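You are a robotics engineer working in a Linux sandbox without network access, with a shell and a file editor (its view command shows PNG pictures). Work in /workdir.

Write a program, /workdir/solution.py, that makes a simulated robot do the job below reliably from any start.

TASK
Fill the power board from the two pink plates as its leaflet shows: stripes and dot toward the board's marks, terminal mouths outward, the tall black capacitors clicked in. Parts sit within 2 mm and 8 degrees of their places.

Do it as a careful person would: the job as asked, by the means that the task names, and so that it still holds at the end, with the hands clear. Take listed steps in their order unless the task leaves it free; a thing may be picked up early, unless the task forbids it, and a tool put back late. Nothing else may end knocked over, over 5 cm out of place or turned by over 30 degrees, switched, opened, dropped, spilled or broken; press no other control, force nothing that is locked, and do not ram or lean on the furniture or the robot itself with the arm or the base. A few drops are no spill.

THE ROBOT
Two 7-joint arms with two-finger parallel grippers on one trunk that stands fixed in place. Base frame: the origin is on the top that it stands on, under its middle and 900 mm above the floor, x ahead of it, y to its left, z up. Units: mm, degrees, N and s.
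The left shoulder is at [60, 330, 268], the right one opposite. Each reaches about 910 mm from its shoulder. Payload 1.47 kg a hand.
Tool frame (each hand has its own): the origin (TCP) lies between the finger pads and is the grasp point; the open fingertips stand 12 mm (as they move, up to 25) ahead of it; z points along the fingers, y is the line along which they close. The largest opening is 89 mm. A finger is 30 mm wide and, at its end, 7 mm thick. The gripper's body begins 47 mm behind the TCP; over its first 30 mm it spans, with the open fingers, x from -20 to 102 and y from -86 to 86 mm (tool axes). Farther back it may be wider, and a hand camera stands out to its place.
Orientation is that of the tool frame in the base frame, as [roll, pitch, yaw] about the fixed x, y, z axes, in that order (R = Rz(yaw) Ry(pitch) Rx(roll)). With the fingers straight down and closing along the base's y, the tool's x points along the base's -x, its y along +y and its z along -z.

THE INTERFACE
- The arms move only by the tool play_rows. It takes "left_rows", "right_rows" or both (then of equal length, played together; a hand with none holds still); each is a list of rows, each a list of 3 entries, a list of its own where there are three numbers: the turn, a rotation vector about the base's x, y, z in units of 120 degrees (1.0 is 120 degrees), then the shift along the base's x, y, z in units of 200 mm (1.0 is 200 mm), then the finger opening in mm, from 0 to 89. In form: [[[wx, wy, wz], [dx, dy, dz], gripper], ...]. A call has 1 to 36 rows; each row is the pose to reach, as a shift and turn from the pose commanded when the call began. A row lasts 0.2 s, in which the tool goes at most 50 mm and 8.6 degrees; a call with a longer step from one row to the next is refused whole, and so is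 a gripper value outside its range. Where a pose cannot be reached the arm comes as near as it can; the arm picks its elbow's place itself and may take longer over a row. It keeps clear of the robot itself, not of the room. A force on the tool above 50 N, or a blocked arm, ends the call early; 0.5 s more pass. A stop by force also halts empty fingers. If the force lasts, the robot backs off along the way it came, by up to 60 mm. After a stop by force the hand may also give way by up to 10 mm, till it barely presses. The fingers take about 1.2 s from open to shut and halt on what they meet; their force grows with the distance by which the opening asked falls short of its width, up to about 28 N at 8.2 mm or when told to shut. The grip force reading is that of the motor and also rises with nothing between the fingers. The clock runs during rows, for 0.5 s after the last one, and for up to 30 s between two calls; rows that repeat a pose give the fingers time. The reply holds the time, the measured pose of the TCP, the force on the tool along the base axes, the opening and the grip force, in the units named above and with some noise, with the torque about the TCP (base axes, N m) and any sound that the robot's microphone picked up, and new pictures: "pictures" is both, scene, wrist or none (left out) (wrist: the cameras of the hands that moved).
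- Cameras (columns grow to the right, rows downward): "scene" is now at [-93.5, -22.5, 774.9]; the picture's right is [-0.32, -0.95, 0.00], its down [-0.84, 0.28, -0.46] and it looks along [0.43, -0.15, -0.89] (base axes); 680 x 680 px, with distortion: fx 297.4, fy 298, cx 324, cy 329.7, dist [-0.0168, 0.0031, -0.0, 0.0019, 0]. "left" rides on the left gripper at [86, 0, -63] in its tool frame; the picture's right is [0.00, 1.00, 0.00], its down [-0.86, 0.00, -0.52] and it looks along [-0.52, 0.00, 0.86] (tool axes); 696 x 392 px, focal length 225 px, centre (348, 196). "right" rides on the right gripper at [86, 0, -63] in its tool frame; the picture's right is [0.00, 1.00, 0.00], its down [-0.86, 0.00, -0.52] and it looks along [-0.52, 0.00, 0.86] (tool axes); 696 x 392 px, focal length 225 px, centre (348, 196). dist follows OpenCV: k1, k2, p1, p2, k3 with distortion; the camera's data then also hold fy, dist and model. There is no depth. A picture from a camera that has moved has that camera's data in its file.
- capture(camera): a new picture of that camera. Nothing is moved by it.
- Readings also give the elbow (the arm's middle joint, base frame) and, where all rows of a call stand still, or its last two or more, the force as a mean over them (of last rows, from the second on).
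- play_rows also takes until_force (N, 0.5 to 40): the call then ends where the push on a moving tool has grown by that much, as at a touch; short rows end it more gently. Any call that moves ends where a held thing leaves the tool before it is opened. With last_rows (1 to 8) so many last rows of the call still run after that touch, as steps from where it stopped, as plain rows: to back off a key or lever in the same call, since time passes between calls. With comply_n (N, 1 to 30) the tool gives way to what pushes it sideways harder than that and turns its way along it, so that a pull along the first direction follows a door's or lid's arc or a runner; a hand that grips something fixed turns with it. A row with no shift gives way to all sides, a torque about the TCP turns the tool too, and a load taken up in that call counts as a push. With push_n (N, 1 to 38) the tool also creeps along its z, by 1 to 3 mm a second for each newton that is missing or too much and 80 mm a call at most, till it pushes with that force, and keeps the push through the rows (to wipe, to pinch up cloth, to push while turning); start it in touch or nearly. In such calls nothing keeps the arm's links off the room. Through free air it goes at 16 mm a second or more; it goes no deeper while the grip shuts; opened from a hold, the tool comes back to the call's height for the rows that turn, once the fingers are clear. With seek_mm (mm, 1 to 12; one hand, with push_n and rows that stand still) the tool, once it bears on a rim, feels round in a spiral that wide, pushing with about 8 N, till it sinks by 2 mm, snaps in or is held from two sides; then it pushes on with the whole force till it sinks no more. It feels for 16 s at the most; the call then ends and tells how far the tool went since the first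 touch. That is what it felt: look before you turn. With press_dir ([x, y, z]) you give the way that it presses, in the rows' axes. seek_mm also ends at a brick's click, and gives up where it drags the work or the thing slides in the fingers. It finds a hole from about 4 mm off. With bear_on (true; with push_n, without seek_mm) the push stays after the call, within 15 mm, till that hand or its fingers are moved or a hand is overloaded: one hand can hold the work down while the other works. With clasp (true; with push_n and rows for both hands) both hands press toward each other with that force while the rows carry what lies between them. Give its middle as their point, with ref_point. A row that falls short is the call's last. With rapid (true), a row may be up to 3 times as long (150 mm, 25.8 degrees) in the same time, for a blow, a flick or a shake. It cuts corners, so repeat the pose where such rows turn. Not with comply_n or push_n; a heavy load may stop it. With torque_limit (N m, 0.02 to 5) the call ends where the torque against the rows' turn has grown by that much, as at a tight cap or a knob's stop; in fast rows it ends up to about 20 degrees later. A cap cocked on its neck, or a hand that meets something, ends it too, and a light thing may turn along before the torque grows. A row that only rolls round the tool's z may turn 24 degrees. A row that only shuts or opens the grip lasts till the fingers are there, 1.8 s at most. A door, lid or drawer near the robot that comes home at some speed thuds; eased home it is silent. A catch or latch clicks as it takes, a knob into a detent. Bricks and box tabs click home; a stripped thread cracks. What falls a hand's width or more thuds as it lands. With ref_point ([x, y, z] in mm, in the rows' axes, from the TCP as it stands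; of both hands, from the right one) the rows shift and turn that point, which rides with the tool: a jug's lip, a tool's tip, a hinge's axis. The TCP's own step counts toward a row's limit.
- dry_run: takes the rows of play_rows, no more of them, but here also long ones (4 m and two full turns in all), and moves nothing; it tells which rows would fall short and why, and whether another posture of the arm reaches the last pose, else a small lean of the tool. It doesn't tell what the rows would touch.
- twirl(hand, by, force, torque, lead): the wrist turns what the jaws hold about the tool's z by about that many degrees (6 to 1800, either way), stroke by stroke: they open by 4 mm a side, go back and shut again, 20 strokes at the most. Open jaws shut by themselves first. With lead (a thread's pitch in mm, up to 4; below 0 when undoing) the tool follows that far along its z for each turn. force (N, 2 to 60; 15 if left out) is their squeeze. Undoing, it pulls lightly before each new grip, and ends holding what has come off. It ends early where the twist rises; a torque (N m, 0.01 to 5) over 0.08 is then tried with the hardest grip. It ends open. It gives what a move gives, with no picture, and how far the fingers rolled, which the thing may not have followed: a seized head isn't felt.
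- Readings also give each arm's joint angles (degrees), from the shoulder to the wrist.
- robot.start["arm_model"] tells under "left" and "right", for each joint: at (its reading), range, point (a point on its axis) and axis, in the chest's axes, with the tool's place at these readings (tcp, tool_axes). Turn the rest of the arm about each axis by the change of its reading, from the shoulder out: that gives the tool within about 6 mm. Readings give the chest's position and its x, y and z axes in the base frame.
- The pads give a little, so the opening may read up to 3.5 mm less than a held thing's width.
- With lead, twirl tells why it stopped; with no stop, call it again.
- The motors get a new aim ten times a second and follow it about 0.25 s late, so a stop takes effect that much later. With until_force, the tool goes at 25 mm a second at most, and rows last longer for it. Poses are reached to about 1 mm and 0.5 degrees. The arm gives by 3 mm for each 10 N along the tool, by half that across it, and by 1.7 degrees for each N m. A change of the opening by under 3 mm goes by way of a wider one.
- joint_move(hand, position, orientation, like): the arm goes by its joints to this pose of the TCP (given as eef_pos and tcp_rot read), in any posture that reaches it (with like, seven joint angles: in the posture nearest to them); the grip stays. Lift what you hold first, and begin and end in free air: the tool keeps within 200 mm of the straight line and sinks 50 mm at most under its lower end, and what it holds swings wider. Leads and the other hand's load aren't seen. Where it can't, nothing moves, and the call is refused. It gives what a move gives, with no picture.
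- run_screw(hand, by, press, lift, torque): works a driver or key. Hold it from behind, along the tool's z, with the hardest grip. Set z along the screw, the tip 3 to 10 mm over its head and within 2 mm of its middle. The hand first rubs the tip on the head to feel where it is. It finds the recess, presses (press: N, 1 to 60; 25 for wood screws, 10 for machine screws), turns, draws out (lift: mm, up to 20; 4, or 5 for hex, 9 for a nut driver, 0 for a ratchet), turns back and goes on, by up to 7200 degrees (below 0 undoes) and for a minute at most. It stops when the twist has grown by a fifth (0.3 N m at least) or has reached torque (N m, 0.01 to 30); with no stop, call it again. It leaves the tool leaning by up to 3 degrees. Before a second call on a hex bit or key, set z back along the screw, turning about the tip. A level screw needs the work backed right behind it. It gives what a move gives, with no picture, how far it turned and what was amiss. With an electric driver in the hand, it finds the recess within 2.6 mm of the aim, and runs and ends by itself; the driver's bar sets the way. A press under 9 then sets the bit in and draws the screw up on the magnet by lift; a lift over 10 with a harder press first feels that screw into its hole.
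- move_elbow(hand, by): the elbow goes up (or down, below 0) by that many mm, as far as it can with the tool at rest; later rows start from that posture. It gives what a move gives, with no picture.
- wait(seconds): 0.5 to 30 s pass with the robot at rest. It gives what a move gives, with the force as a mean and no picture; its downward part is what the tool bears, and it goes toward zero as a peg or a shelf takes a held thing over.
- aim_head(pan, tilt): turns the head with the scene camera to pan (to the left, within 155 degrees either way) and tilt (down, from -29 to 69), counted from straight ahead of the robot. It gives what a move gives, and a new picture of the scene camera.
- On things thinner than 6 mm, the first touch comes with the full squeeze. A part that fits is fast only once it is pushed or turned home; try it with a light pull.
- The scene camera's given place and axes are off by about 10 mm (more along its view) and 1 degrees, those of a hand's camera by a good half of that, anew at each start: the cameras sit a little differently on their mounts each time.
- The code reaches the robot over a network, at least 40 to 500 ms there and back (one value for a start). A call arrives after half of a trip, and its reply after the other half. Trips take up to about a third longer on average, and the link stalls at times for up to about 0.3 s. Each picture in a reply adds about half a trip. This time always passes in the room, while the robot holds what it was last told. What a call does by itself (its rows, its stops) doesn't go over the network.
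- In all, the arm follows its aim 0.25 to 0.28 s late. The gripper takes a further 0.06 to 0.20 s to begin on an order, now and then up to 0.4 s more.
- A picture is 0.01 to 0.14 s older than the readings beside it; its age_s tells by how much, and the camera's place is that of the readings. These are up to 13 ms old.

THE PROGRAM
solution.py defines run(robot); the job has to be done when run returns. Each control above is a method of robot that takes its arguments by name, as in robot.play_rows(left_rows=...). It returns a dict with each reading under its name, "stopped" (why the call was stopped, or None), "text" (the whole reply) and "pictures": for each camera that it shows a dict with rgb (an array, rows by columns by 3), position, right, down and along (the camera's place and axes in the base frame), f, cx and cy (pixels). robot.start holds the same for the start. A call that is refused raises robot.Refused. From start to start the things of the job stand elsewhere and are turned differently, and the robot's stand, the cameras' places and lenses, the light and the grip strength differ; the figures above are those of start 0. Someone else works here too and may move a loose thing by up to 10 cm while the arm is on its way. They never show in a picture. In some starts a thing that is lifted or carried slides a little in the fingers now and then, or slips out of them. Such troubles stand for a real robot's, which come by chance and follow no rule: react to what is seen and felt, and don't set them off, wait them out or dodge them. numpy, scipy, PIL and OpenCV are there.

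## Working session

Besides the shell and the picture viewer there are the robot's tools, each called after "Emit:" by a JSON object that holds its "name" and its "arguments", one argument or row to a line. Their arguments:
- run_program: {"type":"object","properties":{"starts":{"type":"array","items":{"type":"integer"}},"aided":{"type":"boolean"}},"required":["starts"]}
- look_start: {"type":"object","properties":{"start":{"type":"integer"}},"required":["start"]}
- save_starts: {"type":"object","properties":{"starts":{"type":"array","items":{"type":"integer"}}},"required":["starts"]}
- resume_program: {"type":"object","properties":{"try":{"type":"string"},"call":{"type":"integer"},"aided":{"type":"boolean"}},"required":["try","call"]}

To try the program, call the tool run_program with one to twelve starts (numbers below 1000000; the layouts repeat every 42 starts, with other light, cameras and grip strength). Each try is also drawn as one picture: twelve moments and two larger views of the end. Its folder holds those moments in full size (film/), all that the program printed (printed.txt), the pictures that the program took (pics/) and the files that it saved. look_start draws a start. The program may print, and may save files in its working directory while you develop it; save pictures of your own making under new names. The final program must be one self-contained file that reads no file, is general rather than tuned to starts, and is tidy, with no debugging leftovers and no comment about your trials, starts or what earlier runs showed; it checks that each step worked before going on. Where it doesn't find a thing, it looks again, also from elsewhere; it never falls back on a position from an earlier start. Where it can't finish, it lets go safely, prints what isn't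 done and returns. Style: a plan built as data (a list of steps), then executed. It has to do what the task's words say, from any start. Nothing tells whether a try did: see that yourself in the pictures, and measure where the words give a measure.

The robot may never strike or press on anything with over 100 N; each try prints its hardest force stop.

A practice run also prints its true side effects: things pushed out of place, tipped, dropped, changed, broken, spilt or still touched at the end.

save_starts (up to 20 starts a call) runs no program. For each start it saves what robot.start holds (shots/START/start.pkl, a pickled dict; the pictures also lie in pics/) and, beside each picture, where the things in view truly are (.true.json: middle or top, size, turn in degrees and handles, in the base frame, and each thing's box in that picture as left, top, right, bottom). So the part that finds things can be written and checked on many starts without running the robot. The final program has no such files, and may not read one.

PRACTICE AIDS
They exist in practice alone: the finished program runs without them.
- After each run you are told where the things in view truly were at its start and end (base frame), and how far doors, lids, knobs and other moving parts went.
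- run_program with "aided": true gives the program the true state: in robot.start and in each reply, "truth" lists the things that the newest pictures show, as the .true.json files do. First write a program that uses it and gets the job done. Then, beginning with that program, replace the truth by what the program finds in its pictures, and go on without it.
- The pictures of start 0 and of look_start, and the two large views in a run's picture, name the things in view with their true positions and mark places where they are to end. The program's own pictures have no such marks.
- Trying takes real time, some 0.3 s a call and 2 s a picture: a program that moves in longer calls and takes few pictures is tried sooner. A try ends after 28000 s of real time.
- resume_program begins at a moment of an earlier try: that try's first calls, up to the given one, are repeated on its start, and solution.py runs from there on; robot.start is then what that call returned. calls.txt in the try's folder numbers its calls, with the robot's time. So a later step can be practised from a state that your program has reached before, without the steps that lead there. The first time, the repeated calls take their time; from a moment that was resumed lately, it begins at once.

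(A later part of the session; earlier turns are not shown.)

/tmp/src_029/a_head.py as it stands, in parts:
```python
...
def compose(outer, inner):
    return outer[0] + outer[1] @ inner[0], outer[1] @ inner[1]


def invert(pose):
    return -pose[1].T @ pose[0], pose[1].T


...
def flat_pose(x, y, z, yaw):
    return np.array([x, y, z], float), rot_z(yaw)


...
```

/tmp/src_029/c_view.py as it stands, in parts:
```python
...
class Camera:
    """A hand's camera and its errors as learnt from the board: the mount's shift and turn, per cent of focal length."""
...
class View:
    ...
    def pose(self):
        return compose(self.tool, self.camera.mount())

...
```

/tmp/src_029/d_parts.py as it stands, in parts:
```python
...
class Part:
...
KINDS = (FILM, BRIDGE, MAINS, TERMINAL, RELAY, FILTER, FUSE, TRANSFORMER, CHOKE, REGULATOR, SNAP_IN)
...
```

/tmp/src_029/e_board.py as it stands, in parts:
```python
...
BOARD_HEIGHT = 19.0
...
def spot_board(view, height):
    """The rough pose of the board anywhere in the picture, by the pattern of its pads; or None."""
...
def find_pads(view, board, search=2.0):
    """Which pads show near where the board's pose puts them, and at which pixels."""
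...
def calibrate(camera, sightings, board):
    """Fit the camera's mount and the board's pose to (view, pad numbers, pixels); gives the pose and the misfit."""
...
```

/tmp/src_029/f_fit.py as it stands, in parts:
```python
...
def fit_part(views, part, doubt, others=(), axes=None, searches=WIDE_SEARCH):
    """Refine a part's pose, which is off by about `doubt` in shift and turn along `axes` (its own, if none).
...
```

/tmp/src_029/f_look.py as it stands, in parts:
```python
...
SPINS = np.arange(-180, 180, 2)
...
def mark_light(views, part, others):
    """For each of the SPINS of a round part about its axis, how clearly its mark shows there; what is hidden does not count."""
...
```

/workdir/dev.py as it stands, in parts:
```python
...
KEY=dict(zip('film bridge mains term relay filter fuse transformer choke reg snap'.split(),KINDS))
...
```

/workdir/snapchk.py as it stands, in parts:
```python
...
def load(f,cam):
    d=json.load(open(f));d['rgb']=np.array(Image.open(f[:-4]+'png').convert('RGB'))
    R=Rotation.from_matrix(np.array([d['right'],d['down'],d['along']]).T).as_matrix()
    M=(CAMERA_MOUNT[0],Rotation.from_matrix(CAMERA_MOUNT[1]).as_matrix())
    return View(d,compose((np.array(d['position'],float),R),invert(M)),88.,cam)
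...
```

```bash
cd /workdir && export OMP_NUM_THREADS=1 OPENBLAS_NUM_THREADS=1 && cat > t_x.py <<'E'
from snapchk import *
def cal(r):
    F=sorted(glob.glob(r+'/pics/*.json'),key=lambda f:int(f.split('/')[-1].split('_')[0]));hand=F[-1].split('_')[-1][:-5]
    F=[f for f in F if hand in f.split('/')[-1]];cam=Camera();S=[]
    for f in F[2:9]:
        v=load(f,cam);b=spot_board(v,BOARD_HEIGHT)
        if b and len(S)<5: board=b;S.append((v,*find_pads(v,b)))
    board,mis=calibrate(cam,S,board);return F,cam,board
def two(s):
    F,cam,board=cal('runs/029_start%d'%s);V=[load(f,cam) for f in F[-4:]]
    b=flat_pose(*TR[s][:2],BOARD_HEIGHT,TR[s][2])
    parts=[Part(k,compose(b,flat_pose(*p,0,0))) for k in KINDS for p in k.places];out=[]
    for p in parts:
        if p.kind in (KEY['filter'],KEY['snap'],KEY['fuse']):
            o=[q for q in parts if q is not p];pose,share=fit_part(V,p,np.array([3,3,4,3,3,8.]),o);d=compose(invert(p.pose),pose)
            L=mark_light(V,Part(p.kind,(pose[0],p.pose[1])),o);w=(L-.7*L[abs(SPINS)<40].max()).clip(0)*(abs(SPINS)<60)
            out.append('%s z%+.1f a%+.0f'%(p.kind.name[:4],d[0][2],w@SPINS/w.sum()))
    T=[load(f,cam).tool[0] for f in F[-18:-5]]
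    return '%d '%s+' | '.join(out)+'\n    tool z '+' '.join('%.1f'%t[2] for t in T)
TR={425:(310,-215,-105.3),434:(330,-189,-87),400:(303,-213,-103),438:(272,-226,-100),416:(333,-197,-88.3),433:(295,-211,-94.7)}
print('\n'.join(Pool(2).map(two,TR)))
E
python t_x.py; python - <<'E'
import cv2,glob,numpy as np
ims=[]
for s in (425,400,434):
    F=sorted(glob.glob(f'/workdir/runs/029_start{s}/pics/*.png'),key=lambda f:int(f.split('/')[-1].split('_')[0]))
    ims.append(np.hstack([cv2.imread(f) for f in (F[-6],F[-4])]))
cv2.imwrite('/workdir/v/x.png',(255*(np.vstack(ims)/255.)**.7).astype(np.uint8))
E
```

```text
425 filt z+1.5 a-3 | filt z+1.4 a+1 | filt z+2.0 a-1 | fuse z+1.3 a-0 | snap z+2.5 a-0 | snap z+3.1 a+2
    tool z 109.8 111.8 52.1 101.0 112.8 69.5 119.8 112.4 52.9 75.3 117.1 70.9 120.8
434 filt z+0.5 a+4 | filt z+0.1 a-0 | filt z+0.9 a+1 | fuse z+0.5 a+2 | snap z+1.0 a+7 | snap z+1.0 a+3
    tool z 97.3 113.0 72.4 75.1 75.0 75.2 121.9 112.0 51.5 75.6 115.8 70.3 119.6
400 filt z+0.2 a-2 | filt z-0.1 a+5 | filt z+0.2 a+2 | fuse z-0.2 a+3 | snap z-0.1 a+3 | snap z+0.5 a+1
    tool z 109.9 112.2 52.1 97.8 112.7 70.7 118.7 111.8 53.0 76.1 117.4 72.2 122.4
438 filt z+0.7 a+2 | filt z+0.4 a+1 | filt z+1.0 a+0 | fuse z+0.2 a+2 | snap z+0.3 a+2 | snap z+0.6 a+3
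    tool z 109.8 112.0 53.0 96.7 114.0 71.8 122.0 112.6 51.7 76.2 116.3 68.6 118.9
416 filt z+0.9 a-8 | filt z+0.7 a-0 | filt z+0.9 a+2 | fuse z+0.6 a-1 | snap z+0.7 a+2 | snap z+1.6 a+2
    tool z 108.8 111.9 52.3 76.2 113.6 71.5 120.7 112.5 52.6 76.1 117.5 71.3 120.6
433 filt z+0.7 a-1 | filt z+0.8 a-2 | filt z+0.8 a+1 | fuse z+0.5 a+2 | snap z+0.7 a+3 | snap z+0.9 a+4
    tool z 109.3 111.5 51.4 98.7 112.0 70.5 119.3 112.3 51.6 75.6 115.9 70.2 120.1
```

View /workdir/v/x.png

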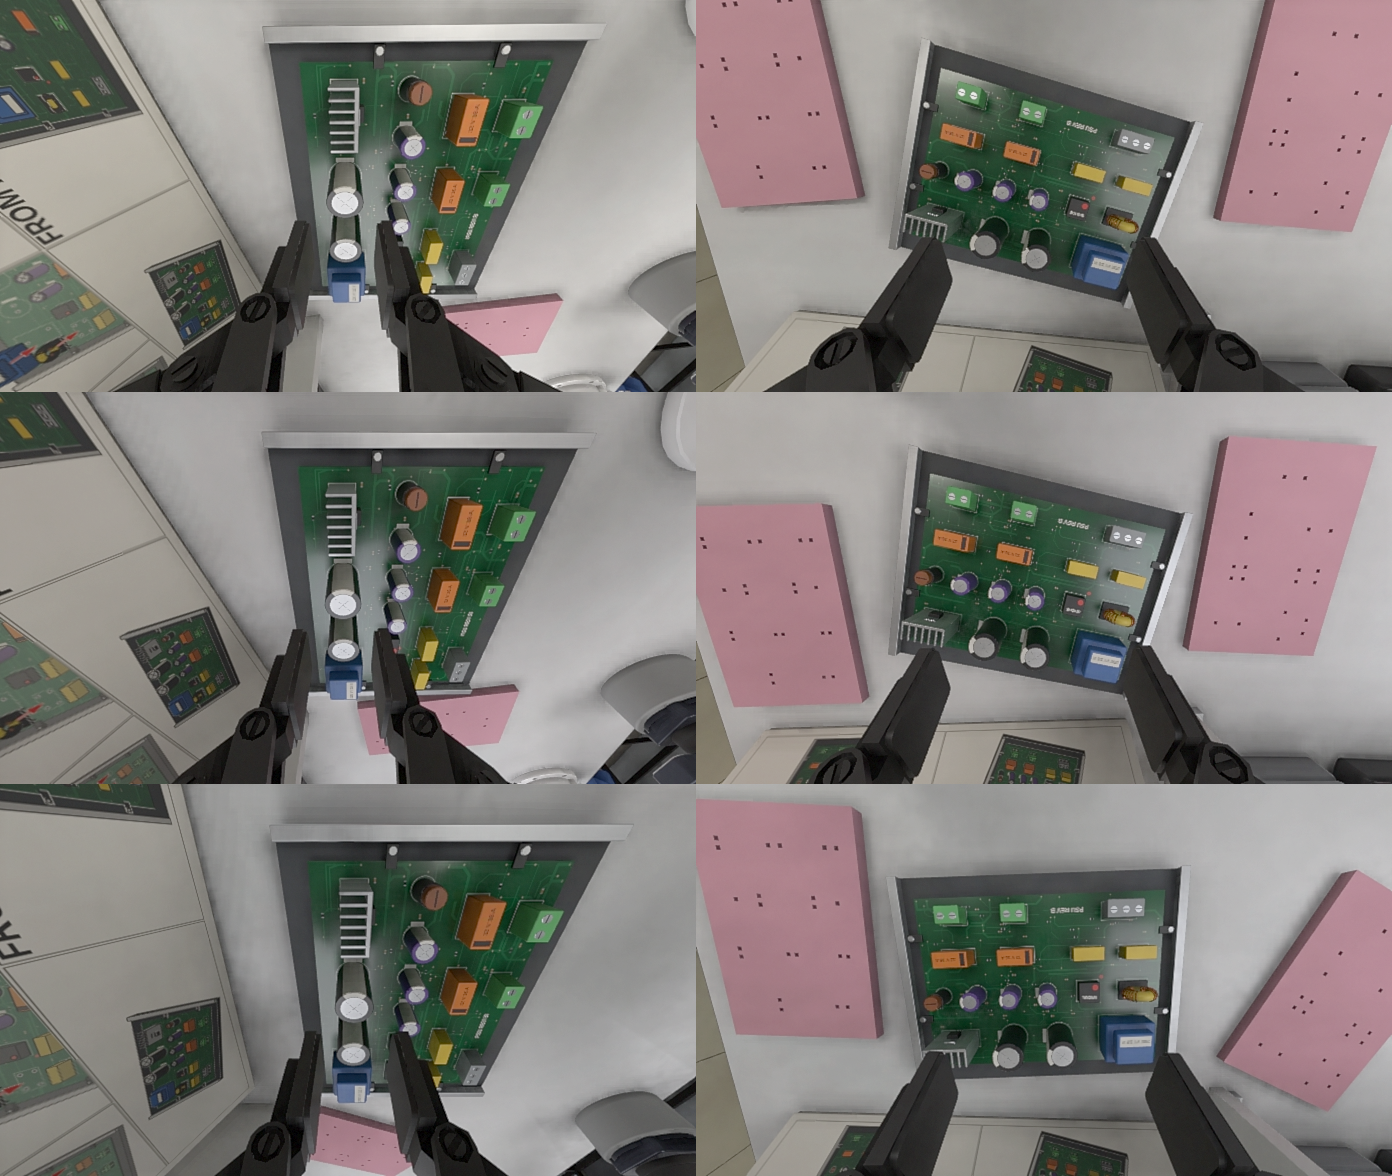

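```bash
cd /workdir && export OMP_NUM_THREADS=1 OPENBLAS_NUM_THREADS=1 && cat > t_y.py <<'E'
from snapchk import *
import sys
def pics(s): return sorted(glob.glob(f'runs/029_start{s}/pics/*.json'),key=lambda f:int(f.split('/')[-1].split('_')[0]))
def line(s,a,b):
    F=pics(s);o=[]
    for i in range(a,b):
        if 'scene' in F[i]: continue
        t=load(F[i],Camera()).tool;o.append('%d%s(%.0f,%.0f,%.0f)'%(i,F[i].split('_')[-1][0],*t[0]))
    print(s,len(F),' '.join(o))
line(400,24,62);line(429,100,125);line(434,96,160)
E
python t_y.py
```

```text
400 168 24r(316,-330,256) 25l(247,-2,101) 26l(248,-3,40) 27l(247,-5,74) 28l(318,-131,256) 29l(325,-210,146) 30l(333,-142,101) 31l(281,-271,97) 32l(253,-161,106) 33l(308,29,103) 34l(276,31,99) 35l(276,27,99) 36l(327,-124,100) 37l(289,-117,94) 38l(290,-131,93) 39l(318,-131,256) 40l(317,49,256) 41l(305,-59,81) 42l(267,-52,75) 43l(267,-66,76) 44l(270,-56,95) 45l(271,-54,36) 46l(272,-55,72) 47l(281,-166,78) 48l(318,-131,256) 49l(325,-209,147) 50l(334,-142,101) 51l(282,-271,97) 52l(254,-161,105) 53l(314,-161,99) 54l(276,-154,94) 55l(276,-168,94) 56l(280,-141,107) 57l(280,-141,48) 58l(280,-142,72) 59l(318,-130,74) 60l(318,-131,62) 61l(329,-126,100)
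429 152 100r(310,-319,91) 101r(310,-317,63) 102r(312,-319,113) 103l(362,88,101) 104l(362,88,40) 105l(363,88,85) 106l(317,-130,256) 107l(308,-221,147) 108l(317,-155,100) 109l(265,-283,97) 110l(237,-172,105) 111l(315,60,103) 112l(282,62,99) 113l(282,57,99) 114l(344,88,94) 115l(305,63,124) 116l(304,115,124) 117l(363,88,100) 118l(365,89,41) 119l(364,87,85) 120l(328,-144,90) 121l(327,-146,59) 122l(328,-145,109) 123l(306,96,105) 124l(306,95,45)
434 189 96r(350,-187,147) 97r(358,-119,101) 98r(307,-248,98) 99r(278,-138,106) 100r(315,-425,103) 101r(283,-422,99) 102r(283,-427,100) 103r(377,-281,100) 104r(340,-274,95) 105r(339,-288,95) 106r(318,-130,256) 107r(318,-330,256) 108r(329,-346,81) 109r(292,-339,76) 110r(291,-353,76) 111r(294,-340,91) 112r(318,-129,256) 113r(350,-186,147) 114r(359,-119,101) 115r(308,-248,98) 116r(279,-137,106) 117r(315,-425,104) 118r(283,-422,100) 119r(283,-427,100) 120r(331,-346,82) 121r(293,-339,77) 122r(294,-353,76) 123r(295,-338,89) 124r(294,-338,30) 125r(294,-339,65) 126r(266,-0,55) 127l(296,-12,81) 128l(257,-4,75) 129l(258,-18,75) 130l(263,-10,92) 131l(263,-10,32) 132l(262,-11,55) 133l(169,-110,55) 134l(203,-110,81) 135l(166,-103,76) 136l(166,-117,75) 137r(184,-201,90) 138r(174,-129,30) 139r(176,-148,54) 140r(190,-478,67) 141r(189,-478,54) 142r(244,-471,94) 143r(206,-464,88) 144r(206,-478,88) 145r(212,-470,102) 146r(212,-470,42) 147r(211,-471,66) 148r(342,-284,91) 149r(343,-282,60) 150r(343,-282,109) 151l(415,121,104) 152l(414,121,43) 153l(415,121,88) 154l(377,-94,92) 155l(376,-93,62) 156l(376,-92,112) 157l(380,137,104) 158l(380,137,44) 159l(380,137,68)
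```

```bash
cd /workdir && python - <<'E'
import cv2,glob,numpy as np
def pic(s,i):
    F=sorted(glob.glob(f'/workdir/runs/029_start{s}/pics/*.png'),key=lambda f:int(f.split('/')[-1].split('_')[0]))
    im=np.ascontiguousarray((255*(cv2.imread(F[i])[40:360,138:558]/255.)**.7).astype(np.uint8));cv2.putText(im,f'{s} #{i}',(4,16),0,.55,(0,255,255),1);return im
cv2.imwrite('v/y.png',np.vstack([np.hstack([pic(400,47),pic(429,105),pic(429,114)]),np.hstack([pic(434,111),pic(434,123),pic(434,124)])]))
E
cmp solution.py solution_029.bak && echo unchanged; head -30 solution.py
```

```text
unchanged
"""Fill the power board from the two pink plates in the order of its leaflet.

Lengths are in mm, angles in degrees, forces in N. A pose is a pair (position, rotation matrix).
"""
from collections import Counter
from contextlib import contextmanager, suppress
from copy import copy
from dataclasses import dataclass, field, replace
from functools import cached_property, lru_cache
from heapq import heappop, heappush
from itertools import chain, islice, product

import cv2
import numpy as np
from scipy.ndimage import distance_transform_edt
from scipy.optimize import least_squares
from scipy.spatial.transform import Rotation

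X, Y, Z = np.eye(3)
BASE = np.zeros(3), np.eye(3)


class Trouble(Exception):
    """A step did not work."""


class NoWay(Trouble):
    """An arm cannot get where it should, and has not tried."""
```

View /workdir/v/y.png

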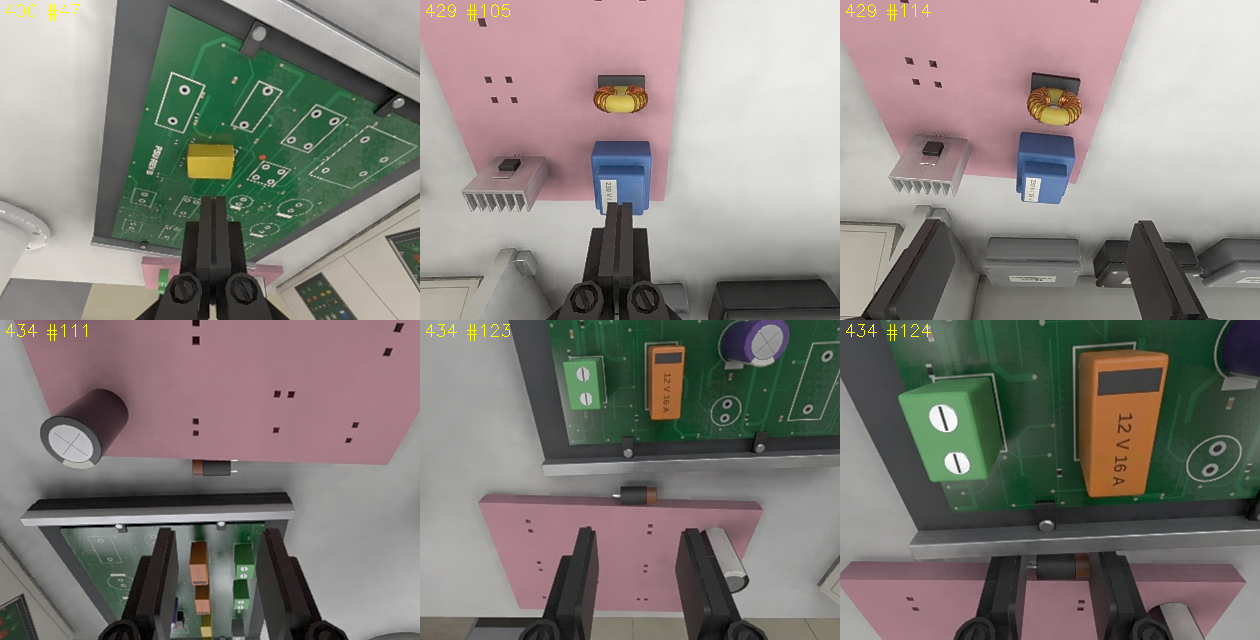

